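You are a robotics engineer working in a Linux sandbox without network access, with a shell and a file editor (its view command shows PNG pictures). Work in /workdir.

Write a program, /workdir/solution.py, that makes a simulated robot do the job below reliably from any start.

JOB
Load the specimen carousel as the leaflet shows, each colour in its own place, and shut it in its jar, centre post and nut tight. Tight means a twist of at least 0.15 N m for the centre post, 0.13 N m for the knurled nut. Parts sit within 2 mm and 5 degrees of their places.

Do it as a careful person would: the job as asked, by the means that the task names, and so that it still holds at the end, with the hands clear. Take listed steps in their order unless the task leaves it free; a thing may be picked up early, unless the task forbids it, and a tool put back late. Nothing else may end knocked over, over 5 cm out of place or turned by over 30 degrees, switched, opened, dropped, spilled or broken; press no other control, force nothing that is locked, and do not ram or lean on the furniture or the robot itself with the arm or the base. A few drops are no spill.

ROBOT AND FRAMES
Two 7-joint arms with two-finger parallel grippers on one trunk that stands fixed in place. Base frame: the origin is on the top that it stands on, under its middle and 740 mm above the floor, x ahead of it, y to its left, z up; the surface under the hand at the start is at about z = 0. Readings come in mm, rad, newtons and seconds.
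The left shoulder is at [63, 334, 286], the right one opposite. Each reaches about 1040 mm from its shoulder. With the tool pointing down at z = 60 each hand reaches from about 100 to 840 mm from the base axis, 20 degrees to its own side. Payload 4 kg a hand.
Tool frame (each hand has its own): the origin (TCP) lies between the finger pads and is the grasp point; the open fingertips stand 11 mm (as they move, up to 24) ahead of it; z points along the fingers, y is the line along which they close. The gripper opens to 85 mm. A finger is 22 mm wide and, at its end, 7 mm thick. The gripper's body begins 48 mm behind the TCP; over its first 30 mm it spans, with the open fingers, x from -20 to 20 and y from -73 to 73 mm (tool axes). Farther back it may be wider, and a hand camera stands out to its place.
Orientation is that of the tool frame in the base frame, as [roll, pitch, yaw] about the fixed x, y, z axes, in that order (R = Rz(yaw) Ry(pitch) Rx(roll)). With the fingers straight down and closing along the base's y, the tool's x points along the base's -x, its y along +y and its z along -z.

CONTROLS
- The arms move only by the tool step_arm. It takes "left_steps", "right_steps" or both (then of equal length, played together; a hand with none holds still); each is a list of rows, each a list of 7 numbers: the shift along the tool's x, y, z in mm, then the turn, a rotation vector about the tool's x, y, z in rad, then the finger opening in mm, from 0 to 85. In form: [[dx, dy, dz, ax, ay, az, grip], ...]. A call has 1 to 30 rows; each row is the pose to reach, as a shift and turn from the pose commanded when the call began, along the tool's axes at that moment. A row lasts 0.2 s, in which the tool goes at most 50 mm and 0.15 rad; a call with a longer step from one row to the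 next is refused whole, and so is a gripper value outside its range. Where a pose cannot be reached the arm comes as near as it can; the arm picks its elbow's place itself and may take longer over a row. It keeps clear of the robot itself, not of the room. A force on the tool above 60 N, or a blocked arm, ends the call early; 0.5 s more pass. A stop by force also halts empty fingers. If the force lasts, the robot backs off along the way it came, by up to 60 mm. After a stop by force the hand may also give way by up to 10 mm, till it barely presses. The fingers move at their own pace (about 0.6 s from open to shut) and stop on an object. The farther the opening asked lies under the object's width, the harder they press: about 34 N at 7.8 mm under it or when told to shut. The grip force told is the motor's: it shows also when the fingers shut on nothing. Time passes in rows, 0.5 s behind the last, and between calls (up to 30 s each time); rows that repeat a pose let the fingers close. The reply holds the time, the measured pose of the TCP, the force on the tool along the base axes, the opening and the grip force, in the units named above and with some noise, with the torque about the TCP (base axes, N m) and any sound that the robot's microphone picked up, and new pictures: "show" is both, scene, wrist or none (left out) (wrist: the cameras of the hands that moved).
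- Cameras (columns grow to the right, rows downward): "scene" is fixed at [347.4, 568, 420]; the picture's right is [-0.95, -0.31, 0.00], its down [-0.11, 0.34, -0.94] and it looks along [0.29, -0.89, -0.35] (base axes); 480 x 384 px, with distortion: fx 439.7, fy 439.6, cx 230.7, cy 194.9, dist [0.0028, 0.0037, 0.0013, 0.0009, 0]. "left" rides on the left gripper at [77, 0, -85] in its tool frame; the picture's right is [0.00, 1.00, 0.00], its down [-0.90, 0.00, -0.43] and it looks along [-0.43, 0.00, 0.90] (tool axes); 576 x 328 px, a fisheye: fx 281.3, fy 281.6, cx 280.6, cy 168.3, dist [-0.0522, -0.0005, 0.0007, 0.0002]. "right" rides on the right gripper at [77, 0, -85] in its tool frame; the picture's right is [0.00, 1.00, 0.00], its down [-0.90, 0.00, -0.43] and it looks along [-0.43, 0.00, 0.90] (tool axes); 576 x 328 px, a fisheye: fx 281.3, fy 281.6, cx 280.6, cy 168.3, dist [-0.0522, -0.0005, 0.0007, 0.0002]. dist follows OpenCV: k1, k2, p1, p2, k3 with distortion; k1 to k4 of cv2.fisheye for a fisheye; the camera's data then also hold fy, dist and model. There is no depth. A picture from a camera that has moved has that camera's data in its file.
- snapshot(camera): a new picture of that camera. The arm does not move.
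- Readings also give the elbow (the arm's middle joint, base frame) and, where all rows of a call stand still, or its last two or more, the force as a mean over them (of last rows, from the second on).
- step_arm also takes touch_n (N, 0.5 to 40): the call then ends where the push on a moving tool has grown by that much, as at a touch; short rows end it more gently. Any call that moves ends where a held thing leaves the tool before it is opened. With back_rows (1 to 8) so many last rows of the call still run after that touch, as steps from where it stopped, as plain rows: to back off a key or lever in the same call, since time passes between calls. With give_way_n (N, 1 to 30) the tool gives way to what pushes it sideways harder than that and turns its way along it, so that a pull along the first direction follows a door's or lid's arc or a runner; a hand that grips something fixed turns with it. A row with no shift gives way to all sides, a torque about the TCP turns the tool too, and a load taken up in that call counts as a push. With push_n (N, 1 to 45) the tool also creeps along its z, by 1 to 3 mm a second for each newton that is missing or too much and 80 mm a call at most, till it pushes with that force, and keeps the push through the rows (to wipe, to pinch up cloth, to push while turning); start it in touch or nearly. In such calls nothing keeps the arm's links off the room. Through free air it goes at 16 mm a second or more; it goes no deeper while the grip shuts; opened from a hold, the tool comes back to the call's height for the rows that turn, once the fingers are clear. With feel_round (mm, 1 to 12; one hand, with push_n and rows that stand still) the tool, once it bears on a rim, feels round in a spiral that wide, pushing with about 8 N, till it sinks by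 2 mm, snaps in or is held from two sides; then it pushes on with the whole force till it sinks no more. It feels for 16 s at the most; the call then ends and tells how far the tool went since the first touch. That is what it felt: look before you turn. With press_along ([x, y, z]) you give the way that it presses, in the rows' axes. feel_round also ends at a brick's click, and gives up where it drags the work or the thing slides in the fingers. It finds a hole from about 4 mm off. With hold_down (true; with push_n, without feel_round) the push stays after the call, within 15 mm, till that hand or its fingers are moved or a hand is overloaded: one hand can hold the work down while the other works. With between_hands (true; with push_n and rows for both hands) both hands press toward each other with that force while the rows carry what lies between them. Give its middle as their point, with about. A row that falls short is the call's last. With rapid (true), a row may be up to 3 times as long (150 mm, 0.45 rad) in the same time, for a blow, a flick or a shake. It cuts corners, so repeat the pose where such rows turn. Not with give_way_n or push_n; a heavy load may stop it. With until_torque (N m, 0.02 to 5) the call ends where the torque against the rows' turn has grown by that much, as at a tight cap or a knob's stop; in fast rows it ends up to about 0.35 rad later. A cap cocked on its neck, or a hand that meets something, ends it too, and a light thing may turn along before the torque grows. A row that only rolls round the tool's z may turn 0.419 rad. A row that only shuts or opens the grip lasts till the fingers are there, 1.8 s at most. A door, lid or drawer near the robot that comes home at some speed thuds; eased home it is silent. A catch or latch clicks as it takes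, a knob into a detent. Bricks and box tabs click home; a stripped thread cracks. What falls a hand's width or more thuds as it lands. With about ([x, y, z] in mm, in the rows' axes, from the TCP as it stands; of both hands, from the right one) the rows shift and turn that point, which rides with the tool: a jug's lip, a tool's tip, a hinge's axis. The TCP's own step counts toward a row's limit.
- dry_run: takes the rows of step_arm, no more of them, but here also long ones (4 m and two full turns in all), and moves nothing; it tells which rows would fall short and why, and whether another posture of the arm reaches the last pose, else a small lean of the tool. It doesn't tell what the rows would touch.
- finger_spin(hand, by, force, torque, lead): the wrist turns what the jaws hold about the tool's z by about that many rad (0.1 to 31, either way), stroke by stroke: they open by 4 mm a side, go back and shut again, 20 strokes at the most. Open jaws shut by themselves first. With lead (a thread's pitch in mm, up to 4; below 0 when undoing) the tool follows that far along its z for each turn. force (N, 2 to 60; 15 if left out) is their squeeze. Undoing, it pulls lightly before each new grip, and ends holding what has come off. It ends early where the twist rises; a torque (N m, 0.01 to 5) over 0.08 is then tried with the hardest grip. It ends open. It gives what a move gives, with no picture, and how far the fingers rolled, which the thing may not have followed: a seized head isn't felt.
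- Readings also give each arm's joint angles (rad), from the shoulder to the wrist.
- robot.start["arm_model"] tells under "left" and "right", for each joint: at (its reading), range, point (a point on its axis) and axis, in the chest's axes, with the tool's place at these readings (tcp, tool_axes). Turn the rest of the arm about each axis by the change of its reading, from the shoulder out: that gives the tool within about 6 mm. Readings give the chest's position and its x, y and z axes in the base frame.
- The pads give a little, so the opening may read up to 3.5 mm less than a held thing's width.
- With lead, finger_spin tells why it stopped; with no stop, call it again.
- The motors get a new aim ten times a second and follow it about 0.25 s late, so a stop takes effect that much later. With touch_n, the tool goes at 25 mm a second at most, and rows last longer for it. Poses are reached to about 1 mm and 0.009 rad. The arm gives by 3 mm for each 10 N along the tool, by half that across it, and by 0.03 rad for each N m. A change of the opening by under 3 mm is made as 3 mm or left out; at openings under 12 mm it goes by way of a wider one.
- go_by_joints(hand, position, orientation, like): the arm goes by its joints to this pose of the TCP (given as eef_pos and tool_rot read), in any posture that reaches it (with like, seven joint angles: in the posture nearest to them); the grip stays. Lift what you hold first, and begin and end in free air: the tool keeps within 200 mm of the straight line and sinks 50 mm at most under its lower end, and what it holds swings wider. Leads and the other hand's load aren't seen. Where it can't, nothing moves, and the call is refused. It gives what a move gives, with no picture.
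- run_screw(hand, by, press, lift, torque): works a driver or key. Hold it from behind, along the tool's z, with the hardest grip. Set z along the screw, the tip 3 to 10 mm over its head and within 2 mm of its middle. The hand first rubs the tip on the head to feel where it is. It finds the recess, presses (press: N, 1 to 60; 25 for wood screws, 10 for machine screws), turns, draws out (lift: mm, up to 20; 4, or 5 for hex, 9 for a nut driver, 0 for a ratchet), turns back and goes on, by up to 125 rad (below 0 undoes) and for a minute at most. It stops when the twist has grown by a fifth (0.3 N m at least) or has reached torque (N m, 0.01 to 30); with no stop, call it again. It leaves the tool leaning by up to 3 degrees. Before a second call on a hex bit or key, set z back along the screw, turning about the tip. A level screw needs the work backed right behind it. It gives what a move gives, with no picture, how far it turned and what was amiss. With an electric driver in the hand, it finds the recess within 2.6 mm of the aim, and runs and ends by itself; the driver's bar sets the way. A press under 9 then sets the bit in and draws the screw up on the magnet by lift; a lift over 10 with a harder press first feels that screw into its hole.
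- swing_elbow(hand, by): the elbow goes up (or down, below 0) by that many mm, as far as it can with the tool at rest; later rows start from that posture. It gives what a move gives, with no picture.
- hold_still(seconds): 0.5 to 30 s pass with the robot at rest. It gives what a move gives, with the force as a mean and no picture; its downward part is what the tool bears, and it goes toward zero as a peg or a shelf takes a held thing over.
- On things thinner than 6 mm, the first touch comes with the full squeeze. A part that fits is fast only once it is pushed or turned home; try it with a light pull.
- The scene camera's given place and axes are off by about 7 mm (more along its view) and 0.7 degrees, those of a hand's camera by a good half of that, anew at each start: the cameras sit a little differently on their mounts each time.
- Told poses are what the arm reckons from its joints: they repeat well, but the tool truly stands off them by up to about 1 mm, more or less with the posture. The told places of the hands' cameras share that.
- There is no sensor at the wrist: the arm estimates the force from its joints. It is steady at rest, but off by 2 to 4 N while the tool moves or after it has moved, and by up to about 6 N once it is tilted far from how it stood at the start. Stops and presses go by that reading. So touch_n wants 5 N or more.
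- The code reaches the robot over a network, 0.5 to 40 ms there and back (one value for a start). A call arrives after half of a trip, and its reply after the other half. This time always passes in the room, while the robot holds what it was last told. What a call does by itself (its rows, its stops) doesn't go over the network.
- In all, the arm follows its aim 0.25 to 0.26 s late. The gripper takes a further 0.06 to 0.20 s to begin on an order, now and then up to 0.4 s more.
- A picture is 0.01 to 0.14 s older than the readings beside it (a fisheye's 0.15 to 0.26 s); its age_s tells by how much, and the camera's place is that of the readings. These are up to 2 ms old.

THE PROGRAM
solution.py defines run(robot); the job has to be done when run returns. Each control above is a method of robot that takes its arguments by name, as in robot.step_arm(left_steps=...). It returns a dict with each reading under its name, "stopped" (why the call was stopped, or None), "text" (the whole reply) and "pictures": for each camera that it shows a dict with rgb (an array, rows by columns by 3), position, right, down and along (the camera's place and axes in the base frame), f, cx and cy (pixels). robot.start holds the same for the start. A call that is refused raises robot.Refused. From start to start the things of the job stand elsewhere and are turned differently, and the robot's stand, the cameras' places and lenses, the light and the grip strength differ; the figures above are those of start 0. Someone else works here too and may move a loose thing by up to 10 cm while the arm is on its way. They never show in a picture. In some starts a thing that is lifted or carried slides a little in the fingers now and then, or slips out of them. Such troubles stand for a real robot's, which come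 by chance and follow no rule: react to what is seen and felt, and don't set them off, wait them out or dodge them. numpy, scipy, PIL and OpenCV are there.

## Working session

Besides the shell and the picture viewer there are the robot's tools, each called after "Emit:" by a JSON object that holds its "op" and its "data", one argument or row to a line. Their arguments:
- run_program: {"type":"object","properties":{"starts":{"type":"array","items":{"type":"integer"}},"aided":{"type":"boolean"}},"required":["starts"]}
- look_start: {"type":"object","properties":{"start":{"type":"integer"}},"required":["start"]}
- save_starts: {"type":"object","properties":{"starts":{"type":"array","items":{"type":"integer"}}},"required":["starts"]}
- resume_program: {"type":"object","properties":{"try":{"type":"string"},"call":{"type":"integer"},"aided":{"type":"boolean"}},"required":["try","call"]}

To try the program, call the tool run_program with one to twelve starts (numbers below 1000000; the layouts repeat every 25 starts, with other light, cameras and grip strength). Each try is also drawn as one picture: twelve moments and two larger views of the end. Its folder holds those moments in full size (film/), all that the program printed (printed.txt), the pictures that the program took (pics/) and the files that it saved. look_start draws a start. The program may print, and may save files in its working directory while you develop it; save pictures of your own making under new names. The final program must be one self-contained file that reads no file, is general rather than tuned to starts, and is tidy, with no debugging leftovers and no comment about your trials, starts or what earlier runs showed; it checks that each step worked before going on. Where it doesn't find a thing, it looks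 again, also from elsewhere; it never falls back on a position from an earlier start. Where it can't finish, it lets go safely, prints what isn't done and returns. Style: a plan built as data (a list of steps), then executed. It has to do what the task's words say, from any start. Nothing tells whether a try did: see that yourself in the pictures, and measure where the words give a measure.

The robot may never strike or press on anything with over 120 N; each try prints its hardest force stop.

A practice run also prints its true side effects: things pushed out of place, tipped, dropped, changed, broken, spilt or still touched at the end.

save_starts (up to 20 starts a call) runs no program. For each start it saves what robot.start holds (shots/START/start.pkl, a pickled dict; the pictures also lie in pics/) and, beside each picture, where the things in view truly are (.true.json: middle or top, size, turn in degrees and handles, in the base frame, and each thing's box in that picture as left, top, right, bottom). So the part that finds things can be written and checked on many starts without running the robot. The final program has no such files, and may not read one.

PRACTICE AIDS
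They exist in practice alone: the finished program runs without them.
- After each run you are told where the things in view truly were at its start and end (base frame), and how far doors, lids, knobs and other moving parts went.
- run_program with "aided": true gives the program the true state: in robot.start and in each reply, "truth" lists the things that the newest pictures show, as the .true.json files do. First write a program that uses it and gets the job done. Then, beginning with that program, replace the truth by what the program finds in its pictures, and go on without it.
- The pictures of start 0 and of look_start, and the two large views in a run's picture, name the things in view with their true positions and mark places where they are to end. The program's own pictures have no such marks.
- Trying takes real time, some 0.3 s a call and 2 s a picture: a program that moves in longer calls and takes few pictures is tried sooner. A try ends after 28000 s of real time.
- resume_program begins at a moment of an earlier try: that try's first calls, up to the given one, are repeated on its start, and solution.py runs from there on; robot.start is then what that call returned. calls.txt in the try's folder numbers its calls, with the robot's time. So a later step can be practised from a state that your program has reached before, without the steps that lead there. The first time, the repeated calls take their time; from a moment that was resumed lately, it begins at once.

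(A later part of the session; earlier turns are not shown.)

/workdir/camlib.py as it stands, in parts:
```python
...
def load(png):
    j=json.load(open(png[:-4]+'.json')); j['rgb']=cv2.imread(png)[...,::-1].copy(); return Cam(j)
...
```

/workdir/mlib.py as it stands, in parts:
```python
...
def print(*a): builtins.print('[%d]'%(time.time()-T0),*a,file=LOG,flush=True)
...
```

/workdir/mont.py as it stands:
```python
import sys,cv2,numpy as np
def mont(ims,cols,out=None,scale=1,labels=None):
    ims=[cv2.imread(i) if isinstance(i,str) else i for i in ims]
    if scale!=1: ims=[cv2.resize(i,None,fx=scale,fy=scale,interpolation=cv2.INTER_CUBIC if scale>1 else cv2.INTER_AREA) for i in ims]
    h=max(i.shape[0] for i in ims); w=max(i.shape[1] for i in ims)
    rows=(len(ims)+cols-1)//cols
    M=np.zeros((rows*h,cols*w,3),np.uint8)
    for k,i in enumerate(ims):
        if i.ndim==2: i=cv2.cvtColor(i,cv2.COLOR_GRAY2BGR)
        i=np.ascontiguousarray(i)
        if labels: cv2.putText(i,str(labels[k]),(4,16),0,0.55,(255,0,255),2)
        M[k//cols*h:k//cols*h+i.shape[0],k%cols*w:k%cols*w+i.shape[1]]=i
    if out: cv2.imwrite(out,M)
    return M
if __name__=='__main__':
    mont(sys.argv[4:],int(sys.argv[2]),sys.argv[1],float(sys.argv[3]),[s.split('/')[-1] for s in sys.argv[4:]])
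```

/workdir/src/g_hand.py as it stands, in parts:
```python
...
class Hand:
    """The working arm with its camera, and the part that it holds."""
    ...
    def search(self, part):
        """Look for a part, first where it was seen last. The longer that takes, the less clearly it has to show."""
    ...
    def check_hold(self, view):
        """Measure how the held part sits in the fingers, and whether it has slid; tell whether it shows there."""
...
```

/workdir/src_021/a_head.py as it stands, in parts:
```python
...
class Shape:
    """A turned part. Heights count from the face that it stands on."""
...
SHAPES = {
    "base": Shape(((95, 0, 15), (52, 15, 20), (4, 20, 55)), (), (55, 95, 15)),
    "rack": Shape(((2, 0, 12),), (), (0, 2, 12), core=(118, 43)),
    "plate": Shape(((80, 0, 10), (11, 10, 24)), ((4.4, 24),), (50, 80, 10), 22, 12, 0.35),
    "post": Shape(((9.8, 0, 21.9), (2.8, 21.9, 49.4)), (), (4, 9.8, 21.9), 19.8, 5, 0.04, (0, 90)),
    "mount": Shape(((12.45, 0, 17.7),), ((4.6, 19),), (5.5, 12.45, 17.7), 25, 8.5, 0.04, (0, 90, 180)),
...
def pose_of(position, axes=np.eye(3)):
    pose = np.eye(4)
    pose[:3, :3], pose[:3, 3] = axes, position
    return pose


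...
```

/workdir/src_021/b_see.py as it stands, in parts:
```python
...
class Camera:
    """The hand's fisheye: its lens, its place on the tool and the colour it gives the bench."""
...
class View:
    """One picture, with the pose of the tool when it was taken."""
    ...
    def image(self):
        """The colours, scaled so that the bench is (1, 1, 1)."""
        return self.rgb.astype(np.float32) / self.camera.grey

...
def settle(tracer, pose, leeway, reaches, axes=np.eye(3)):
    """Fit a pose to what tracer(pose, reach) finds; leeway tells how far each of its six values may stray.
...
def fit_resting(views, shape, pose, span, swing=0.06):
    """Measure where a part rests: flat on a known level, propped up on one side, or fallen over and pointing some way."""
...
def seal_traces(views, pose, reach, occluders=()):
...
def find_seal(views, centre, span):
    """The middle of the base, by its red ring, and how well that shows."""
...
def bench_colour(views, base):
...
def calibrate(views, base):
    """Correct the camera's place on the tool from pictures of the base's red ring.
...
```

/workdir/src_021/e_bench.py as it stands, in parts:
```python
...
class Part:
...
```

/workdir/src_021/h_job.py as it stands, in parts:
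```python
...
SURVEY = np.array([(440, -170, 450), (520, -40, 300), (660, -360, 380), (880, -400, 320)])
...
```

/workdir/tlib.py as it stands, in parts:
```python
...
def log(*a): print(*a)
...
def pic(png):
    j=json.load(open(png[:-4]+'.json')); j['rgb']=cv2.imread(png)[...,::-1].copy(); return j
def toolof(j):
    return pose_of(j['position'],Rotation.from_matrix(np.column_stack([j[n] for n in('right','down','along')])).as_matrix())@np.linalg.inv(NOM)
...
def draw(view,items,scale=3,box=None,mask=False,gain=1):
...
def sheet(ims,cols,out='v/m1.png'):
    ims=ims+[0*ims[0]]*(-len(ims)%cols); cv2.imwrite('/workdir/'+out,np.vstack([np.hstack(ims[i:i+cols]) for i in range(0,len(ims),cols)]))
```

Emit:
{"op": "run_program", "data": {
  "starts": [543,548,549,550,551,552,553,554,555,556,557,558]
}}

```text
start 543: the program ran to its end; ended at 803 s after 199 calls; force stops 0; side effects: none; picture: runs/022_start543/film.png
truly, at the start (base frame, mm): jar base middle [528.0, -326.0, 28.0], turned 131.0 degrees; carousel plate middle [349.0, -160.0, 12.0], turned 170.0 degrees; small mount middle [839.0, -417.0, 10.0], turned 138.0 degrees; grounding collar middle [904.0, -425.0, 5.0], turned 120.0 degrees; small mount middle [742.0, -338.0, 10.0], turned 136.0 degrees; grounding collar middle [860.0, -365.0, 5.0], turned 112.0 degrees; small mount middle [862.0, -551.0, 10.0], turned 150.0 degrees; grounding collar middle [794.0, -302.0, 5.0], turned 108.0 degrees; pin stub middle [509.0, -39.0, 13.0], turned 132.0 degrees; pin stub middle [544.0, -6.0, 13.0], turned 132.0 degrees; pin stub middle [444.0, 32.0, 13.0], turned 132.0 degrees; pin stub middle [479.0, 65.0, 13.0], turned 132.0 degrees; pin stub middle [609.0, -77.0, 13.0], turned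 132.0 degrees; pin stub middle [541.0, -74.0, 13.0], turned 132.0 degrees; pin stub middle [512.0, 29.0, 13.0], turned 132.0 degrees; pin stub middle [476.0, -3.0, 13.0], turned 132.0 degrees
truly, at the end (base frame, mm): jar base middle [528.0, -326.0, 28.0], turned 131.0 degrees; carousel plate middle [528.0, -326.0, 32.0], turned 131.0 degrees; small mount middle [503.0, -348.0, 33.0], turned 172.0 degrees; grounding collar middle [502.0, -348.0, 39.0], turned 145.0 degrees; small mount middle [561.0, -337.0, 33.0], turned 106.0 degrees; grounding collar middle [522.0, -293.0, 39.0], turned 89.0 degrees; small mount middle [522.0, -293.0, 33.0], turned 141.0 degrees; grounding collar middle [560.0, -337.0, 39.0], turned 105.0 degrees; pin stub middle [479.0, -369.0, 31.0], turned 138.0 degrees; pin stub middle [463.0, -332.0, 31.0], turned 99.0 degrees; pin stub middle [472.0, -292.0, 31.0], turned 94.0 degrees; pin stub middle [503.0, -265.0, 31.0], turned 47.0 degrees; pin stub middle [543.0, -262.0, 31.0], turned 136.0 degrees; pin stub middle [579.0, -283.0, 31.0], turned 110.0 degrees; pin stub middle [594.0, -321.0, 31.0], turned 97.0 degrees; pin stub middle [584.0, -360.0, 31.0], turned 61.0 degrees
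The carousel is loaded and shut in its jar.

start 548: the program ran to its end; ended at 780 s after 193 calls; force stops 0; side effects: none; picture: runs/022_start548/film.png
truly, at the start (base frame, mm): jar base middle [564.0, -360.0, 28.0], turned 120.0 degrees; carousel plate middle [347.0, -132.0, 12.0], turned 138.0 degrees; small mount middle [842.0, -391.0, 10.0], turned 146.0 degrees; grounding collar middle [933.0, -401.0, 5.0], turned 156.0 degrees; small mount middle [770.0, -309.0, 10.0], turned 125.0 degrees; grounding collar middle [902.0, -359.0, 5.0], turned 138.0 degrees; small mount middle [885.0, -495.0, 10.0], turned 117.0 degrees; grounding collar middle [750.0, -242.0, 5.0], turned 152.0 degrees; pin stub middle [511.0, -60.0, 13.0], turned 135.0 degrees; pin stub middle [545.0, -26.0, 13.0], turned 135.0 degrees; pin stub middle [443.0, 8.0, 13.0], turned 135.0 degrees; pin stub middle [477.0, 42.0, 13.0], turned 135.0 degrees; pin stub middle [613.0, -93.0, 13.0], turned 135.0 degrees; pin stub middle [545.0, -93.0, 13.0], turned 135.0 degrees; pin stub middle [511.0, 8.0, 13.0], turned 135.0 degrees; pin stub middle [477.0, -26.0, 13.0], turned 135.0 degrees
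truly, at the end (base frame, mm): jar base middle [564.0, -359.0, 28.0], turned 120.0 degrees; carousel plate middle [564.0, -360.0, 32.0], turned 121.0 degrees; small mount middle [535.0, -377.0, 33.0], turned 155.0 degrees; grounding collar middle [535.0, -377.0, 39.0], turned 168.0 degrees; small mount middle [594.0, -376.0, 33.0], turned 120.0 degrees; grounding collar middle [595.0, -376.0, 39.0], turned 145.0 degrees; small mount middle [564.0, -325.0, 33.0], turned 70.0 degrees; grounding collar middle [564.0, -325.0, 39.0], turned -155.0 degrees; pin stub middle [508.0, -393.0, 31.0], turned 125.0 degrees; pin stub middle [499.0, -353.0, 31.0], turned 89.0 degrees; pin stub middle [514.0, -316.0, 31.0], turned 96.0 degrees; pin stub middle [550.0, -295.0, 31.0], turned 40.0 degrees; pin stub middle [591.0, -299.0, 31.0], turned 125.0 degrees; pin stub middle [621.0, -326.0, 31.0], turned 109.0 degrees; pin stub middle [630.0, -366.0, 31.0], turned 94.0 degrees; pin stub middle [614.0, -403.0, 31.0], turned 54.0 degrees
The carousel is loaded and shut in its jar.

start 549: the program ran to its end; ended at 777 s after 199 calls; force stops 0; side effects: none; picture: runs/022_start549/film.png
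truly, at the start (base frame, mm): jar base middle [560.0, -356.0, 28.0], turned 128.0 degrees; carousel plate middle [305.0, -151.0, 12.0], turned 131.0 degrees; small mount middle [801.0, -404.0, 10.0], turned 133.0 degrees; grounding collar middle [904.0, -541.0, 5.0], turned 117.0 degrees; small mount middle [780.0, -250.0, 10.0], turned 150.0 degrees; grounding collar middle [754.0, -300.0, 5.0], turned 114.0 degrees; small mount middle [907.0, -401.0, 10.0], turned 116.0 degrees; grounding collar middle [858.0, -369.0, 5.0], turned 122.0 degrees; pin stub middle [473.0, -73.0, 13.0], turned 132.0 degrees; pin stub middle [509.0, -41.0, 13.0], turned 132.0 degrees; pin stub middle [409.0, -1.0, 13.0], turned 132.0 degrees; pin stub middle [445.0, 31.0, 13.0], turned 132.0 degrees; pin stub middle [573.0, -112.0, 13.0], turned 132.0 degrees; pin stub middle [505.0, -108.0, 13.0], turned 132.0 degrees; pin stub middle [477.0, -5.0, 13.0], turned 132.0 degrees; pin stub middle [441.0, -37.0, 13.0], turned 132.0 degrees
truly, at the end (base frame, mm): jar base middle [560.0, -356.0, 28.0], turned 128.0 degrees; carousel plate middle [560.0, -357.0, 32.0], turned 128.0 degrees; small mount middle [534.0, -378.0, 33.0], turned 134.0 degrees; grounding collar middle [592.0, -370.0, 39.0], turned 57.0 degrees; small mount middle [592.0, -369.0, 33.0], turned 139.0 degrees; grounding collar middle [534.0, -378.0, 39.0], turned 126.0 degrees; small mount middle [556.0, -323.0, 33.0], turned 64.0 degrees; grounding collar middle [556.0, -323.0, 39.0], turned 66.0 degrees; pin stub middle [509.0, -397.0, 31.0], turned 132.0 degrees; pin stub middle [494.0, -359.0, 31.0], turned 95.0 degrees; pin stub middle [505.0, -320.0, 31.0], turned 90.0 degrees; pin stub middle [538.0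, -294.0, 31.0], turned 43.0 degrees; pin stub middle [579.0, -293.0, 31.0], turned 133.0 degrees; pin stub middle [613.0, -316.0, 31.0], turned 106.0 degrees; pin stub middle [626.0, -355.0, 31.0], turned 91.0 degrees; pin stub middle [615.0, -394.0, 31.0], turned 57.0 degrees
The carousel is loaded and shut in its jar.

start 550: the program ran to its end; ended at 1195 s after 308 calls; force stops 0; side effects: none; picture: runs/022_start550/film.png
truly, at the start (base frame, mm): jar base middle [568.0, -354.0, 28.0], turned 134.0 degrees; carousel plate middle [386.0, -203.0, 12.0], turned 161.0 degrees; small mount middle [842.0, -364.0, 10.0], turned 117.0 degrees; grounding collar middle [925.0, -427.0, 5.0], turned 114.0 degrees; small mount middle [790.0, -346.0, 10.0], turned 113.0 degrees; grounding collar middle [763.0, -292.0, 5.0], turned 127.0 degrees; small mount middle [874.0, -402.0, 10.0], turned 117.0 degrees; grounding collar middle [859.0, -310.0, 5.0], turned 135.0 degrees; pin stub middle [496.0, -56.0, 13.0], turned 147.0 degrees; pin stub middle [522.0, -16.0, 13.0], turned 147.0 degrees; pin stub middle [416.0, -3.0, 13.0], turned 147.0 degrees; pin stub middle [442.0, 37.0, 13.0], turned 147.0 degrees; pin stub middle [603.0, -69.0, 13.0], turned 147.0 degrees; pin stub middle [536.0, -82.0, 13.0], turned 147.0 degrees; pin stub middle [482.0, 11.0, 13.0], turned 147.0 degrees; pin stub middle [456.0, -29.0, 13.0], turned 147.0 degrees
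truly, at the end (base frame, mm): jar base middle [568.0, -354.0, 28.0], turned 134.0 degrees; carousel plate middle [568.0, -354.0, 32.0], turned 134.0 degrees; small mount middle [544.0, -378.0, 33.0], turned 135.0 degrees; grounding collar middle [543.0, -378.0, 39.0], turned 135.0 degrees; small mount middle [602.0, -363.0, 33.0], turned 111.0 degrees; grounding collar middle [561.0, -321.0, 39.0], turned 75.0 degrees; small mount middle [561.0, -321.0, 33.0], turned 73.0 degrees; grounding collar middle [602.0, -363.0, 39.0], turned 131.0 degrees; pin stub middle [521.0, -400.0, 31.0], turned 138.0 degrees; pin stub middle [503.0, -363.0, 31.0], turned 109.0 degrees; pin stub middle [510.0, -324.0, 31.0], turned 104.0 degrees; pin stub middle [539.0, -295.0, 31.0], turned 67.0 degrees; pin stub middle [580.0, -289.0, 31.0], turned 155.0 degrees; pin stub middle [615.0, -308.0, 31.0], turned 123.0 degrees; pin stub middle [634.0, -345.0, 31.0], turned 106.0 degrees; pin stub middle [627.0, -385.0, 31.0], turned 84.0 degrees
put the white stub in its place: the white stub slipped out of the fingers
put the lid in its place: the lid didn't go in
screw the knurled nut tight: the knurled nut slipped out of the fingers
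The carousel is loaded and shut in its jar.

start 551: the program ran to its end; ended at 840 s after 218 calls; force stops 0; side effects: none; picture: runs/022_start551/film.png
truly, at the start (base frame, mm): jar base middle [541.0, -339.0, 28.0], turned 142.0 degrees; carousel plate middle [329.0, -142.0, 12.0], turned 168.0 degrees; small mount middle [781.0, -422.0, 10.0], turned 140.0 degrees; grounding collar middle [921.0, -480.0, 5.0], turned 122.0 degrees; small mount middle [745.0, -372.0, 10.0], turned 121.0 degrees; grounding collar middle [856.0, -366.0, 5.0], turned 137.0 degrees; small mount middle [882.0, -515.0, 10.0], turned 108.0 degrees; grounding collar middle [832.0, -288.0, 5.0], turned 141.0 degrees; pin stub middle [487.0, -33.0, 13.0], turned 141.0 degrees; pin stub middle [517.0, 5.0, 13.0], turned 141.0 degrees; pin stub middle [412.0, 27.0, 13.0], turned 141.0 degrees; pin stub middle [442.0, 65.0, 13.0], turned 141.0 degrees; pin stub middle [592.0, -56.0, 13.0], turned 141.0 degrees; pin stub middle [524.0, -63.0, 13.0], turned 141.0 degrees; pin stub middle [479.0, 35.0, 13.0], turned 141.0 degrees; pin stub middle [449.0, -3.0, 13.0], turned 141.0 degrees
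truly, at the end (base frame, mm): jar base middle [541.0, -339.0, 28.0], turned 142.0 degrees; carousel plate middle [540.0, -339.0, 32.0], turned 141.0 degrees; small mount middle [519.0, -366.0, 33.0], turned 153.0 degrees; grounding collar middle [527.0, -307.0, 39.0], turned 102.0 degrees; small mount middle [574.0, -344.0, 33.0], turned 123.0 degrees; grounding collar middle [574.0, -344.0, 39.0], turned 136.0 degrees; small mount middle [528.0, -307.0, 33.0], turned 103.0 degrees; grounding collar middle [519.0, -366.0, 39.0], turned 163.0 degrees; pin stub middle [499.0, -391.0, 31.0], turned 148.0 degrees; pin stub middle [477.0, -357.0, 31.0], turned 101.0 degrees; pin stub middle [479.0, -316.0, 31.0], turned 98.0 degrees; pin stub middle [503.0, -284.0, 31.0], turned 61.0 degrees; pin stub middle [543.0, -273.0, 31.0], turned 152.0 degrees; pin stub middle [582.0, -287.0, 31.0], turned 116.0 degrees; pin stub middle [604.0, -321.0, 31.0], turned 111.0 degrees; pin stub middle [602.0, -362.0, 31.0], turned 78.0 degrees
The carousel is loaded and shut in its jar.

start 552: the program ran to its end; ended at 3523 s after 975 calls; force stops 0; side effects: jar nut on the floor; picture: runs/022_start552/film.png
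truly, at the start (base frame, mm): jar base middle [557.0, -357.0, 28.0], turned 145.0 degrees; carousel plate middle [321.0, -126.0, 12.0], turned 146.0 degrees; small mount middle [828.0, -425.0, 10.0], turned 123.0 degrees; grounding collar middle [895.0, -505.0, 5.0], turned 119.0 degrees; small mount middle [783.0, -398.0, 10.0], turned 113.0 degrees; grounding collar middle [750.0, -318.0, 5.0], turned 131.0 degrees; small mount middle [927.0, -389.0, 10.0], turned 119.0 degrees; grounding collar middle [755.0, -229.0, 5.0], turned 112.0 degrees; pin stub middle [485.0, -68.0, 13.0], turned 132.0 degrees; pin stub middle [521.0, -36.0, 13.0], turned 132.0 degrees; pin stub middle [421.0, 3.0, 13.0], turned 132.0 degrees; pin stub middle [456.0, 35.0, 13.0], turned 132.0 degrees; pin stub middle [585.0, -107.0, 13.0], turned 132.0 degrees; pin stub middle [517.0, -104.0, 13.0], turned 132.0 degrees; pin stub middle [488.0, 0.0, 13.0], turned 132.0 degrees; pin stub middle [453.0, -32.0, 13.0], turned 132.0 degrees
truly, at the end (base frame, mm): jar base middle [557.0, -357.0, 28.0], turned 145.0 degrees; carousel plate middle [557.0, -357.0, 32.0], turned 145.0 degrees; small mount middle [538.0, -385.0, 33.0], turned 63.0 degrees; grounding collar middle [592.0, -360.0, 39.0], turned 95.0 degrees; small mount middle [591.0, -360.0, 33.0], turned 10.0 degrees; grounding collar middle [538.0, -385.0, 39.0], turned -166.0 degrees; small mount middle [542.0, -326.0, 33.0], turned 0.0 degrees; grounding collar middle [542.0, -326.0, 39.0], turned 64.0 degrees; pin stub middle [520.0, -411.0, 31.0], turned 150.0 degrees; pin stub middle [495.0, -379.0, 31.0], turned 93.0 degrees; pin stub middle [494.0, -338.0, 31.0], turned 88.0 degrees; pin stub middle [517.0,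 -304.0, 31.0], turned 61.0 degrees; pin stub middle [555.0, -291.0, 31.0], turned 153.0 degrees; pin stub middle [595.0, -302.0, 31.0], turned 108.0 degrees; pin stub middle [620.0, -335.0, 31.0], turned 108.0 degrees; pin stub middle [620.0, -376.0, 31.0], turned 70.0 degrees
put the black mount in its place: the black mount slipped out of the fingers
screw the knurled nut tight: the knurled nut didn't run down its thread
screw the knurled nut tight: the knurled nut slipped out of the fingers
screw the knurled nut tight: there is no room to take the knurled nut
screw the knurled nut tight: there is no room to take the knurled nut
screw the knurled nut tight: there is no room to take the knurled nut
screw the knurled nut tight: the knurled nut doesn't stay where it is seen
screw the knurled nut tight: the fingers didn't get hold of the knurled nut
screw the knurled nut tight: the knurled nut doesn't stay where it is seen
Not done: screw the knurled nut tight

start 553: the program ran to its end; ended at 854 s after 207 calls; force stops 0; side effects: none; picture: runs/022_start553/film.png
truly, at the start (base frame, mm): jar base middle [556.0, -336.0, 28.0], turned 135.0 degrees; carousel plate middle [320.0, -126.0, 12.0], turned 162.0 degrees; small mount middle [661.0, -442.0, 10.0], turned 143.0 degrees; grounding collar middle [921.0, -432.0, 5.0], turned 141.0 degrees; small mount middle [807.0, -410.0, 10.0], turned 125.0 degrees; grounding collar middle [871.0, -391.0, 5.0], turned 147.0 degrees; small mount middle [863.0, -480.0, 10.0], turned 127.0 degrees; grounding collar middle [751.0, -257.0, 5.0], turned 101.0 degrees; pin stub middle [478.0, -62.0, 13.0], turned 132.0 degrees; pin stub middle [514.0, -30.0, 13.0], turned 132.0 degrees; pin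 stub middle [414.0, 9.0, 13.0], turned 132.0 degrees; pin stub middle [450.0, 41.0, 13.0], turned 132.0 degrees; pin stub middle [578.0, -101.0, 13.0], turned 132.0 degrees; pin stub middle [510.0, -98.0, 13.0], turned 132.0 degrees; pin stub middle [482.0, 6.0, 13.0], turned 132.0 degrees; pin stub middle [446.0, -26.0, 13.0], turned 132.0 degrees
truly, at the end (base frame, mm): jar base middle [556.0, -336.0, 28.0], turned 135.0 degrees; carousel plate middle [555.0, -336.0, 32.0], turned 135.0 degrees; small mount middle [531.0, -360.0, 33.0], turned 171.0 degrees; grounding collar middle [531.0, -360.0, 39.0], turned 164.0 degrees; small mount middle [588.0, -345.0, 33.0], turned 100.0 degrees; grounding collar middle [547.0, -303.0, 39.0], turned 110.0 degrees; small mount middle [547.0, -303.0, 33.0], turned 101.0 degrees; grounding collar middle [588.0, -346.0, 39.0], turned 93.0 degrees; pin stub middle [509.0, -383.0, 31.0], turned 133.0 degrees; pin stub middle [490.0, -347.0, 31.0], turned 96.0 degrees; pin stub middle [496.0, -306.0, 31.0], turned 91.0 degrees; pin stub middle [526.0, -278.0, 31.0], turned 54.0 degrees; pin stub middle [566.0, -272.0, 31.0], turned 144.0 degrees; pin stub middle [603.0, -290.0, 31.0], turned 118.0 degrees; pin stub middle [621.0, -326.0, 31.0], turned 102.0 degrees; pin stub middle [614.0, -367.0, 31.0], turned 60.0 degrees
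put the green mount in its place: the fingers didn't get hold of the green mount
screw the knurled nut tight: the knurled nut slipped out of the fingers
The carousel is loaded and shut in its jar.

start 554: the program ran to its end; ended at 825 s after 211 calls; force stops 0; side effects: none; picture: runs/022_start554/film.png
truly, at the start (base frame, mm): jar base middle [539.0, -368.0, 28.0], turned 133.0 degrees; carousel plate middle [316.0, -127.0, 12.0], turned 166.0 degrees; small mount middle [692.0, -411.0, 10.0], turned 113.0 degrees; grounding collar middle [934.0, -490.0, 5.0], turned 144.0 degrees; small mount middle [773.0, -391.0, 10.0], turned 121.0 degrees; grounding collar middle [773.0, -286.0, 5.0], turned 151.0 degrees; small mount middle [907.0, -410.0, 10.0], turned 122.0 degrees; grounding collar middle [846.0, -322.0, 5.0], turned 131.0 degrees; pin stub middle [482.0, -72.0, 13.0], turned 129.0 degrees; pin stub middle [519.0, -42.0, 13.0], turned 129.0 degrees; pin stub middle [422.0, 3.0, 13.0], turned 129.0 degrees; pin stub middle [459.0, 33.0, 13.0], turned 129.0 degrees; pin stub middle [579.0, -117.0, 13.0], turned 129.0 degrees; pin stub middle [512.0, -109.0, 13.0], turned 129.0 degrees; pin stub middle [489.0, -4.0, 13.0], turned 129.0 degrees; pin stub middle [452.0, -34.0, 13.0], turned 129.0 degrees
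truly, at the end (base frame, mm): jar base middle [485.0, -329.0, 28.0], turned 133.0 degrees; carousel plate middle [485.0, -328.0, 32.0], turned 132.0 degrees; small mount middle [460.0, -351.0, 33.0], turned 136.0 degrees; grounding collar middle [460.0, -351.0, 39.0], turned -169.0 degrees; small mount middle [517.0, -339.0, 33.0], turned 125.0 degrees; grounding collar middle [477.0, -295.0, 39.0], turned 93.0 degrees; small mount middle [477.0, -295.0, 33.0], turned 72.0 degrees; grounding collar middle [518.0, -339.0, 39.0], turned 131.0 degrees; pin stub middle [436.0, -373.0, 31.0], turned 131.0 degrees; pin stub middle [419.0, -336.0, 31.0], turned 96.0 degrees; pin stub middle [427.0, -296.0, 31.0], turned 90.0 degrees; pin stub middle [457.0, -268.0, 31.0], turned 45.0 degrees; pin stub middle [498.0, -263.0, 31.0], turned 135.0 degrees; pin stub middle [534.0, -284.0, 31.0], turned 108.0 degrees; pin stub middle [550.0, -321.0, 31.0], turned 92.0 degrees; pin stub middle [541.0, -361.0, 31.0], turned 58.0 degrees
find the parts: the base's red ring doesn't show clearly
The carousel is loaded and shut in its jar.

start 555: the program ran to its end; ended at 798 s after 200 calls; force stops 0; side effects: none; picture: runs/022_start555/film.png
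truly, at the start (base frame, mm): jar base middle [580.0, -325.0, 28.0], turned 136.0 degrees; carousel plate middle [409.0, -132.0, 12.0], turned 140.0 degrees; small mount middle [793.0, -416.0, 10.0], turned 146.0 degrees; grounding collar middle [1001.0, -434.0, 5.0], turned 102.0 degrees; small mount middle [744.0, -376.0, 10.0], turned 120.0 degrees; grounding collar middle [867.0, -271.0, 5.0], turned 134.0 degrees; small mount middle [933.0, -456.0, 10.0], turned 169.0 degrees; grounding collar middle [919.0, -342.0, 5.0], turned 108.0 degrees; pin stub middle [518.0, -65.0, 13.0], turned 134.0 degrees; pin stub middle [553.0, -32.0, 13.0], turned 134.0 degrees; pin stub middle [452.0, 4.0, 13.0], turned 134.0 degrees; pin stub middle [487.0, 38.0, 13.0], turned 134.0 degrees; pin stub middle [619.0, -102.0, 13.0], turned 134.0 degrees; pin stub middle [551.0, -100.0, 13.0], turned 134.0 degrees; pin stub middle [520.0, 3.0, 13.0], turned 134.0 degrees; pin stub middle [485.0, -30.0, 13.0], turned 134.0 degrees
truly, at the end (base frame, mm): jar base middle [580.0, -325.0, 28.0], turned 136.0 degrees; carousel plate middle [580.0, -324.0, 32.0], turned 136.0 degrees; small mount middle [556.0, -349.0, 33.0], turned 171.0 degrees; grounding collar middle [571.0, -291.0, 39.0], turned 31.0 degrees; small mount middle [613.0, -333.0, 33.0], turned 123.0 degrees; grounding collar middle [557.0, -349.0, 39.0], turned 153.0 degrees; small mount middle [571.0, -292.0, 33.0], turned 110.0 degrees; grounding collar middle [613.0, -333.0, 39.0], turned 107.0 degrees; pin stub middle [534.0, -371.0, 31.0], turned 138.0 degrees; pin stub middle [515.0, -335.0, 31.0], turned 102.0 degrees; pin stub middle [521.0, -295.0, 31.0], turned 98.0 degrees; pin stub middle [549.0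, -265.0, 31.0], turned 60.0 degrees; pin stub middle [590.0, -259.0, 31.0], turned 139.0 degrees; pin stub middle [626.0, -277.0, 31.0], turned 123.0 degrees; pin stub middle [645.0, -313.0, 31.0], turned 100.0 degrees; pin stub middle [639.0, -354.0, 31.0], turned 76.0 degrees
The carousel is loaded and shut in its jar.

start 556: the program ran to its end; ended at 768 s after 188 calls; force stops 0; side effects: none; picture: runs/022_start556/film.png
truly, at the start (base frame, mm): jar base middle [518.0, -334.0, 28.0], turned 130.0 degrees; carousel plate middle [364.0, -151.0, 12.0], turned 147.0 degrees; small mount middle [814.0, -474.0, 10.0], turned 128.0 degrees; grounding collar middle [914.0, -390.0, 5.0], turned 126.0 degrees; small mount middle [709.0, -405.0, 10.0], turned 155.0 degrees; grounding collar middle [874.0, -337.0, 5.0], turned 143.0 degrees; small mount middle [881.0, -456.0, 10.0], turned 134.0 degrees; grounding collar middle [743.0, -269.0, 5.0], turned 117.0 degrees; pin stub middle [468.0, -52.0, 13.0], turned 142.0 degrees; pin stub middle [497.0, -14.0, 13.0], turned 142.0 degrees; pin stub middle [392.0, 7.0, 13.0], turned 142.0 degrees; pin stub middle [422.0, 45.0, 13.0], turned 142.0 degrees; pin stub middle [573.0, -73.0, 13.0], turned 142.0 degrees; pin stub middle [505.0, -82.0, 13.0], turned 142.0 degrees; pin stub middle [459.0, 15.0, 13.0], turned 142.0 degrees; pin stub middle [430.0, -22.0, 13.0], turned 142.0 degrees
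truly, at the end (base frame, mm): jar base middle [518.0, -334.0, 28.0], turned 130.0 degrees; carousel plate middle [518.0, -333.0, 32.0], turned 130.0 degrees; small mount middle [492.0, -355.0, 33.0], turned -145.0 degrees; grounding collar middle [513.0, -299.0, 39.0], turned 78.0 degrees; small mount middle [550.0, -345.0, 33.0], turned 160.0 degrees; grounding collar middle [492.0, -355.0, 39.0], turned 159.0 degrees; small mount middle [512.0, -300.0, 33.0], turned 87.0 degrees; grounding collar middle [550.0, -345.0, 39.0], turned 104.0 degrees; pin stub middle [467.0, -376.0, 31.0], turned 141.0 degrees; pin stub middle [453.0, -338.0, 31.0], turned 105.0 degrees; pin stub middle [462.0, -299.0, 31.0], turned 102.0 degrees; pin stub middle [493.0, -272.0, 31.0], turned 54.0 degrees; pin stub middle [534.0, -269.0, 31.0], turned 159.0 degrees; pin stub middle [569.0, -291.0, 31.0], turned 101.0 degrees; pin stub middle [584.0, -328.0, 31.0], turned 101.0 degrees; pin stub middle [574.0, -369.0, 31.0], turned 78.0 degrees
The carousel is loaded and shut in its jar.

start 557: the program ran to its end; ended at 885 s after 234 calls; force stops 0; side effects: none; picture: runs/022_start557/film.png
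truly, at the start (base frame, mm): jar base middle [520.0, -320.0, 28.0], turned 147.0 degrees; carousel plate middle [357.0, -152.0, 12.0], turned 154.0 degrees; small mount middle [844.0, -312.0, 10.0], turned 99.0 degrees; grounding collar middle [932.0, -480.0, 5.0], turned 118.0 degrees; small mount middle [763.0, -298.0, 10.0], turned 152.0 degrees; grounding collar middle [906.0, -414.0, 5.0], turned 143.0 degrees; small mount middle [857.0, -449.0, 10.0], turned 125.0 degrees; grounding collar middle [867.0, -363.0, 5.0], turned 148.0 degrees; pin stub middle [507.0, -44.0, 13.0], turned 140.0 degrees; pin stub middle [538.0, -8.0, 13.0], turned 140.0 degrees; pin stub middle [434.0, 18.0, 13.0], turned 140.0 degrees; pin stub middle [465.0, 54.0, 13.0], turned 140.0 degrees; pin stub middle [611.0, -70.0, 13.0], turned 140.0 degrees; pin stub middle [543.0, -76.0, 13.0], turned 140.0 degrees; pin stub middle [501.0, 23.0, 13.0], turned 140.0 degrees; pin stub middle [470.0, -13.0, 13.0], turned 140.0 degrees
truly, at the end (base frame, mm): jar base middle [521.0, -320.0, 28.0], turned 147.0 degrees; carousel plate middle [521.0, -319.0, 32.0], turned 147.0 degrees; small mount middle [502.0, -348.0, 33.0], turned 127.0 degrees; grounding collar middle [502.0, -348.0, 39.0], turned 135.0 degrees; small mount middle [555.0, -321.0, 33.0], turned 150.0 degrees; grounding collar middle [505.0, -290.0, 39.0], turned 85.0 degrees; small mount middle [505.0, -289.0, 33.0], turned 99.0 degrees; grounding collar middle [555.0, -321.0, 39.0], turned 152.0 degrees; pin stub middle [485.0, -375.0, 31.0], turned 150.0 degrees; pin stub middle [459.0, -343.0, 31.0], turned 103.0 degrees; pin stub middle [457.0, -302.0, 31.0], turned 101.0 degrees; pin stub middle [480.0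, -268.0, 31.0], turned 75.0 degrees; pin stub middle [518.0, -253.0, 31.0], turned 164.0 degrees; pin stub middle [556.0, -264.0, 31.0], turned 119.0 degrees; pin stub middle [583.0, -296.0, 31.0], turned 115.0 degrees; pin stub middle [585.0, -337.0, 31.0], turned 81.0 degrees
The carousel is loaded and shut in its jar.

start 558: the program ran to its end; ended at 775 s after 193 calls; force stops 0; side effects: none; picture: runs/022_start558/film.png
truly, at the start (base frame, mm): jar base middle [549.0, -375.0, 28.0], turned 132.0 degrees; carousel plate middle [307.0, -136.0, 12.0], turned 144.0 degrees; small mount middle [825.0, -417.0, 10.0], turned 121.0 degrees; grounding collar middle [903.0, -409.0, 5.0], turned 131.0 degrees; small mount middle [691.0, -310.0, 10.0], turned 164.0 degrees; grounding collar middle [865.0, -358.0, 5.0], turned 143.0 degrees; small mount middle [855.0, -452.0, 10.0], turned 148.0 degrees; grounding collar middle [775.0, -238.0, 5.0], turned 114.0 degrees; pin stub middle [459.0, -64.0, 13.0], turned 123.0 degrees; pin stub middle [499.0, -37.0, 13.0], turned 123.0 degrees; pin stub middle [406.0, 17.0, 13.0], turned 123.0 degrees; pin stub middle [446.0, 43.0, 13.0], turned 123.0 degrees; pin stub middle [552.0, -118.0, 13.0], turned 123.0 degrees; pin stub middle [485.0, -104.0, 13.0], turned 123.0 degrees; pin stub middle [473.0, 3.0, 13.0], turned 123.0 degrees; pin stub middle [433.0, -24.0, 13.0], turned 123.0 degrees
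truly, at the end (base frame, mm): jar base middle [549.0, -375.0, 28.0], turned 132.0 degrees; carousel plate middle [549.0, -376.0, 32.0], turned 132.0 degrees; small mount middle [524.0, -399.0, 33.0], turned 100.0 degrees; grounding collar middle [542.0, -342.0, 39.0], turned 85.0 degrees; small mount middle [581.0, -386.0, 33.0], turned 157.0 degrees; grounding collar middle [524.0, -399.0, 39.0], turned 157.0 degrees; small mount middle [541.0, -342.0, 33.0], turned 175.0 degrees; grounding collar middle [582.0, -386.0, 39.0], turned 100.0 degrees; pin stub middle [500.0, -420.0, 31.0], turned 118.0 degrees; pin stub middle [483.0, -383.0, 31.0], turned 83.0 degrees; pin stub middle [492.0, -343.0, 31.0], turned 77.0 degrees; pin stub middle [522.0, -315.0, 31.0], turned 41.0 degrees; pin stub middle [563.0, -311.0, 31.0], turned 132.0 degrees; pin stub middle [598.0, -332.0, 31.0], turned 106.0 degrees; pin stub middle [615.0, -369.0, 31.0], turned 80.0 degrees; pin stub middle [606.0, -408.0, 31.0], turned 46.0 degrees
The carousel is loaded and shut in its jar.
```

```bash
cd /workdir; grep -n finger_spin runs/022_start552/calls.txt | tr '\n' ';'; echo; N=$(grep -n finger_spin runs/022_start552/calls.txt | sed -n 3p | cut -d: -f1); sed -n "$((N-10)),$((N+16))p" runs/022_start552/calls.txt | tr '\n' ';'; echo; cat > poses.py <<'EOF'
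from tlib import *
d,lo,hi=sys.argv[1],float(sys.argv[2]),float(sys.argv[3])
F=sorted(glob.glob('runs/'+d+'/pics/*_right.png'),key=lambda f:int(f.split('/')[-1].split('_')[0]))
out=[]
for f in F:
    n=int(f.split('/')[-1].split('_')[0])
    if lo<=n<=hi:
        j=json.load(open(f[:-4]+'.json')); t=toolof(j); out.append('%d:(%.0f,%.0f,%.0f t%.0f)'%(n,*t[:3,3],np.degrees(np.arctan2(t[2,0],-t[2,2]))))
print(' '.join(out))
EOF
python3 poses.py 022_start552 225 310; python3 -c "
import json;j=json.load(open('/workdir/runs/022_start552/pics/005_right.json'));print(list(j))"
```

```text
24:24 154.4 s finger_spin;25:25 207.6 s finger_spin;201:201 654.5 s finger_spin;202:202 728.5 s finger_spin;203:203 730.6 s finger_spin;204:204 732.6 s finger_spin;205:205 734.6 s finger_spin;206:206 736.6 s finger_spin;207:207 738.6 s finger_spin;
191 612.6 s step_arm;192 613.6 s step_arm;193 614.9 s step_arm;194 617.6 s step_arm;195 620.2 s step_arm;196 621.6 s step_arm;197 625.6 s step_arm;198 628.4 s step_arm;199 630.5 s step_arm;200 631.2 s step_arm;201 654.5 s finger_spin;202 728.5 s finger_spin;203 730.6 s finger_spin;204 732.6 s finger_spin;205 734.6 s finger_spin;206 736.6 s finger_spin;207 738.6 s finger_spin;208 739.4 s step_arm;209 740.3 s step_arm;210 741.2 s step_arm;211 744.8 s step_arm;212 746.8 s step_arm;213 754.0 s step_arm;214 755.8 s step_arm;215 760.2 s step_arm;216 762.2 s step_arm;217 769.2 s step_arm;
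225:(557,-357,139 t0) 226:(484,-194,72 t-0) 230:(557,-356,134 t-0) 246:(523,-417,142 t25) 247:(523,-292,142 t25) 248:(519,-206,84 t23) 249:(524,-111,82 t25) 250:(548,-419,142 t25) 251:(548,-295,143 t25) 252:(414,-398,142 t23) 254:(419,-273,140 t24) 255:(727,-419,142 t25) 256:(727,-294,143 t25) 257:(574,-202,87 t25) 258:(576,-112,86 t25) 261:(855,-551,71 t25) 262:(856,-461,72 t25) 263:(548,-112,82 t-24) 264:(486,-199,142 t26) 265:(486,-74,142 t26) 266:(460,-373,140 t24) 268:(462,-249,139 t25) 269:(486,-185,83 t22) 270:(491,-90,81 t26) 271:(388,-54,84 t26) 272:(388,42,83 t26) 273:(548,-179,142 t26) 274:(548,-55,141 t25) 275:(533,-117,84 t25) 276:(533,-20,84 t25) 277:(489,-78,84 t25) 278:(490,18,83 t25) 279:(426,-19,84 t25) 280:(426,77,84 t25) 281:(367,-179,143 t25) 282:(367,-54,142 t25) 284:(522,-362,140 t25) 285:(522,-238,140 t25) 286:(222,12,71 t25) 287:(223,102,71 t25) 288:(551,-22,71 t25) 289:(551,67,72 t25) 290:(199,29,71 t25) 291:(200,119,70 t25) 292:(511,-194,83 t23) 293:(515,-99,82 t25) 294:(449,2,82 t-24) 295:(391,-28,143 t26) 297:(390,97,142 t25) 298:(496,-78,83 t26) 299:(496,18,83 t25) 300:(570,95,72 t25) 301:(571,184,72 t25) 302:(555,-143,84 t25) 303:(556,-47,84 t25) 304:(483,-62,83 t25) 305:(484,34,83 t25) 306:(393,-18,83 t25) 307:(393,78,83 t25) 308:(368,61,142 t25) 309:(367,186,143 t25) 310:(464,-37,84 t25)Traceback (most recent call last):
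  File "<string>", line 2, in <module>
    import json;j=json.load(open('/workdir/runs/022_start552/pics/005_right.json'));print(list(j))
                            ~~~~^^^^^^^^^^^^^^^^^^^^^^^^^^^^^^^^^^^^^^^^^^^^^^^^^^
FileNotFoundError: [Errno 2] No such file or directory: '/workdir/runs/022_start552/pics/005_right.json'
```

```bash
cd /workdir && cat > show.py <<'EOF'
from tlib import *
d=sys.argv[1]; ims=[]
for n in sys.argv[2:]:
    j=pic('runs/%s/pics/%03d_right.png'%(d,int(n)))
    im=j['rgb'][:,68:508,::-1].copy(); cv2.putText(im,n,(4,16),0,.6,(255,0,255),2); ims.append(im)
sheet(ims,3)
EOF
python3 show.py 022_start552 225 226 230 246 247 251; ls runs/022_start552/film | tr '\n' ' '; grep -h "spin\|fing" runs/01[5-9]_*/log.txt | grep " fing\[" | sed 's/.*\] //' | sed -E 's/[0-9]+\.?[0-9]*/N/g' | sort | uniq -c | sort -rn | cut -c1-300 | head
```

```text
00_0s.png 01_73s.png 02_219s.png 03_346s.png 04_530s.png 05_862s.png 06_1186s.png 07_1633s.png 08_2015s.png 09_2487s.png 10_2903s.png 11_3523s.png     104 fingers rolled: N strokes: N
     64 fingers rolled: N strokes: N stopped: the twist at the wrist rose to the torque asked for
      1 fingers rolled: N strokes: N stopped: it turns too hard, or the strokes slip, at about N N m
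```

View /workdir/v/m1.png

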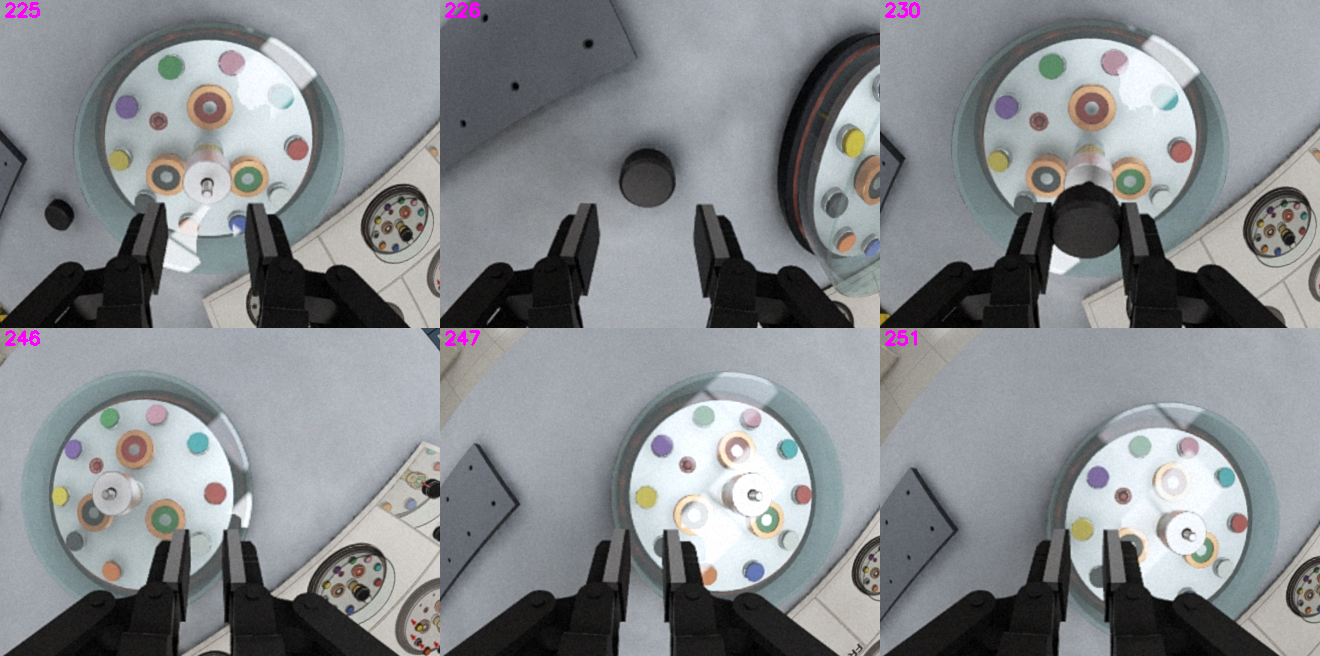

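```bash
cd /workdir && python3 - <<'EOF'
import glob,re,numpy as np
for key in ('knurled nut','centre post'):
    first=[]
    for f in sorted(glob.glob('runs/01[5-9]_*/log.txt')):
        seq=[];aside=False;on=False
        for l in open(f):
            if re.match(r'\[\d+\] aside',l): aside=True; on=False
            m=re.match(r'\[\d+\] lower (.*?) \[(.*?)\]',l)
            if m:
                on=m[1]==key and not aside; aside=False
                if on: seq.append('L%.1f'%float(m[2].split()[2])); first.append(float(m[2].split()[2]))
            m=re.match(r'\[\d+\] (pressed|felt) \[(.*?)\]',l)
            if m and on: seq.append('%s%.1f'%(m[1][0].upper(),float(m[2].split()[2])))
            m=re.search(r'rolled: (\S+)',l)
            if m and on: seq.append('r'+m[1]+('!' if 'too hard' in l else ''))
        if any(s[0] in 'PF' or '!' in s or (s[0]=='L' and float(s[1:])>.9) for s in seq): print(' ',f.split('/')[1],seq)
    print(key,len(first),np.sort(first).round(1))
EOF
cat > p552.py <<'EOF'
from tlib import *
d='runs/022_start552'
F=sorted(glob.glob(d+'/pics/*_right.png'),key=lambda f:int(f.split('/')[-1].split('_')[0]))
J={int(f.split('/')[-1].split('_')[0]):f for f in F}; K=sorted(J)
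j0=pic(F[0]); cam=Camera(j0,toolof(j0))
def V(n,w): j=pic(J[n]); return View(cam,j['rgb'],toolof(j),w)
views=[V(n,85) for n in K[1:5]]; c,_=find_seal(views,SURVEY.mean(0),350); cam.grey=bench_colour(views,c)
c,sh=calibrate([V(n,85) for n in K[1:8]],c); print('base',c,sh)
S=SHAPES['nut']; v=V(226,44); p,s=fit_resting([v],S,pose_of([*v.tool[:2,3],0]),6,.2); print('table',p[:3,3],s,'tool',v.tool[:3,3])
t=v.tool.copy(); t[2,3]-=45; t[:2,3]=p[:2,3]; hold=np.linalg.inv(t)@p
h=Hand.__new__(Hand); h.held=Part('nut','nut','black'); h.hold=hold.copy(); w=V(230,30); print(h.check_hold(w),'nut at',(w.tool@h.hold)[:3,3],'tool',w.tool[:3,3])
q,s=settle(lambda at,r:seal_traces([w],at,r),pose_of(c),(3,3,.5,0,0,0),(6,3,1.5)); print('seal',q[:3,3],s)
u=V(225,36); tip=Shape(((2.8,82,93.4),),(),(0,2.8,93.4)); q,s=fit_resting([u],tip,pose_of(c),3); print('stud',q[:3,3],s)
cv2.imwrite('v/m1.png',np.hstack([draw(w,[(S,w.tool@h.hold)],5,(None,None,60),gain=1.8),draw(w,[(S,w.tool@h.hold)],5,(None,None,60),gain=1.8)*0+cv2.resize(np.clip(w.image[...,::-1]*300,0,255).astype(np.uint8)[160:280,214:334],None,fx=5,fy=5,interpolation=cv2.INTER_CUBIC)]))
EOF
python3 p552.py
```

```text
  016_start501 ['L3.4', 'F-0.6', 'r16.232', 'r12.566', 'r8.762']
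  016_start502 ['L3.3', 'F-0.7', 'r16.232', 'r12.566', 'r8.587']
  016_start504 ['L3.0', 'F-0.7', 'r16.232', 'r12.566', 'r8.762']
  016_start505 ['L3.5', 'F-0.4', 'r16.057', 'r12.566', 'r8.744']
  016_start506 ['L3.4', 'F-0.1', 'r16.232', 'r12.566', 'r8.762']
  016_start508 ['L3.6', 'F-0.9', 'r16.232', 'r12.566', 'r8.762']
  016_start509 ['L4.2', 'F-0.7', 'r16.232', 'r12.566', 'r8.762']
  016_start510 ['L2.8', 'F-0.8', 'r16.057', 'r12.566', 'r8.762']
  017_start513 ['L3.2', 'P-0.9', 'r16.057', 'r12.566', 'r8.762']
  017_start515 ['L3.5', 'P-0.6', 'r16.232', 'r12.566', 'r8.744']
  017_start516 ['L3.9', 'P-0.0', 'r16.057', 'r12.566', 'r12.566', 'r0.035']
  017_start517 ['L3.1', 'P-0.3', 'r16.057', 'r15.708', 'r5.62']
  017_start519 ['L4.1', 'P1.2', 'r16.057', 'r12.566', 'r10.996']
  017_start520 ['L3.7', 'P0.0', 'r16.057', 'r12.566', 'r8.762']
  017_start521 ['L3.6', 'P2.7', 'F-1.2', 'r16.057', 'r12.566', 'r8.762']
  017_start523 ['L4.2', 'P-0.7', 'r16.057', 'r12.566', 'r8.762']
  018_start12 ['L5.4', 'P5.4', 'F5.5', 'L5.2', 'P4.9', 'F4.9']
  018_start13 ['L2.9', 'P2.6', 'F-1.5', 'r16.057', 'r12.566', 'r8.762']
  018_start14 ['L2.6', 'P-0.4', 'r16.057', 'r12.566', 'r8.762']
  018_start15 ['L2.2', 'r16.232', 'r12.566', 'r12.566', 'r0.192']
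  018_start16 ['L3.6', 'P-0.7', 'r16.057', 'r12.566', 'r8.762']
  019_start9 ['L2.8', 'P-0.2', 'r16.232', 'r12.566', 'r9.442']
knurled nut 32 [-0.8 -0.2  0.   0.   0.1  0.1  0.2  0.3  0.4  2.2  2.6  2.8  2.8  2.9
  3.   3.1  3.2  3.3  3.4  3.4  3.5  3.5  3.6  3.6  3.6  3.7  3.9  4.1
  4.2  4.2  5.2  5.4]
  016_start508 ['L4.4', 'F-1.8', 'r16.057', 'r8.744']
  017_start513 ['L0.4', 'r16.057', 'r9.983!', 'r3.351']
centre post 34 [-0.8 -0.4 -0.4 -0.3 -0.3 -0.3 -0.3 -0.3 -0.2 -0.1 -0.   0.   0.1  0.1
  0.1  0.1  0.2  0.2  0.2  0.2  0.2  0.2  0.2  0.2  0.3  0.3  0.4  0.4
  0.4  0.4  0.5  0.6  0.9  4.4]
base [ 556.71 -356.85    0.  ] 1.0
table [ 483.55 -193.86    0.  ] 0.875968992248062 tool [ 484.18 -193.7    71.96]
hold nut [ 0.06 -0.05 26.96] shift [ 0.31  0.08 -0.  ] 0.95 free [0.1  0.08 0.15] [-0.   -0.61  0.  ] 0.94
True nut at [ 557.34 -356.04  107.53] tool [ 557.05 -356.01  134.5 ]
seal [ 557.09 -357.11    0.  ] 0.0784313725490196
stud [ 558.43 -356.67    0.  ] 0.6333333333333333
```

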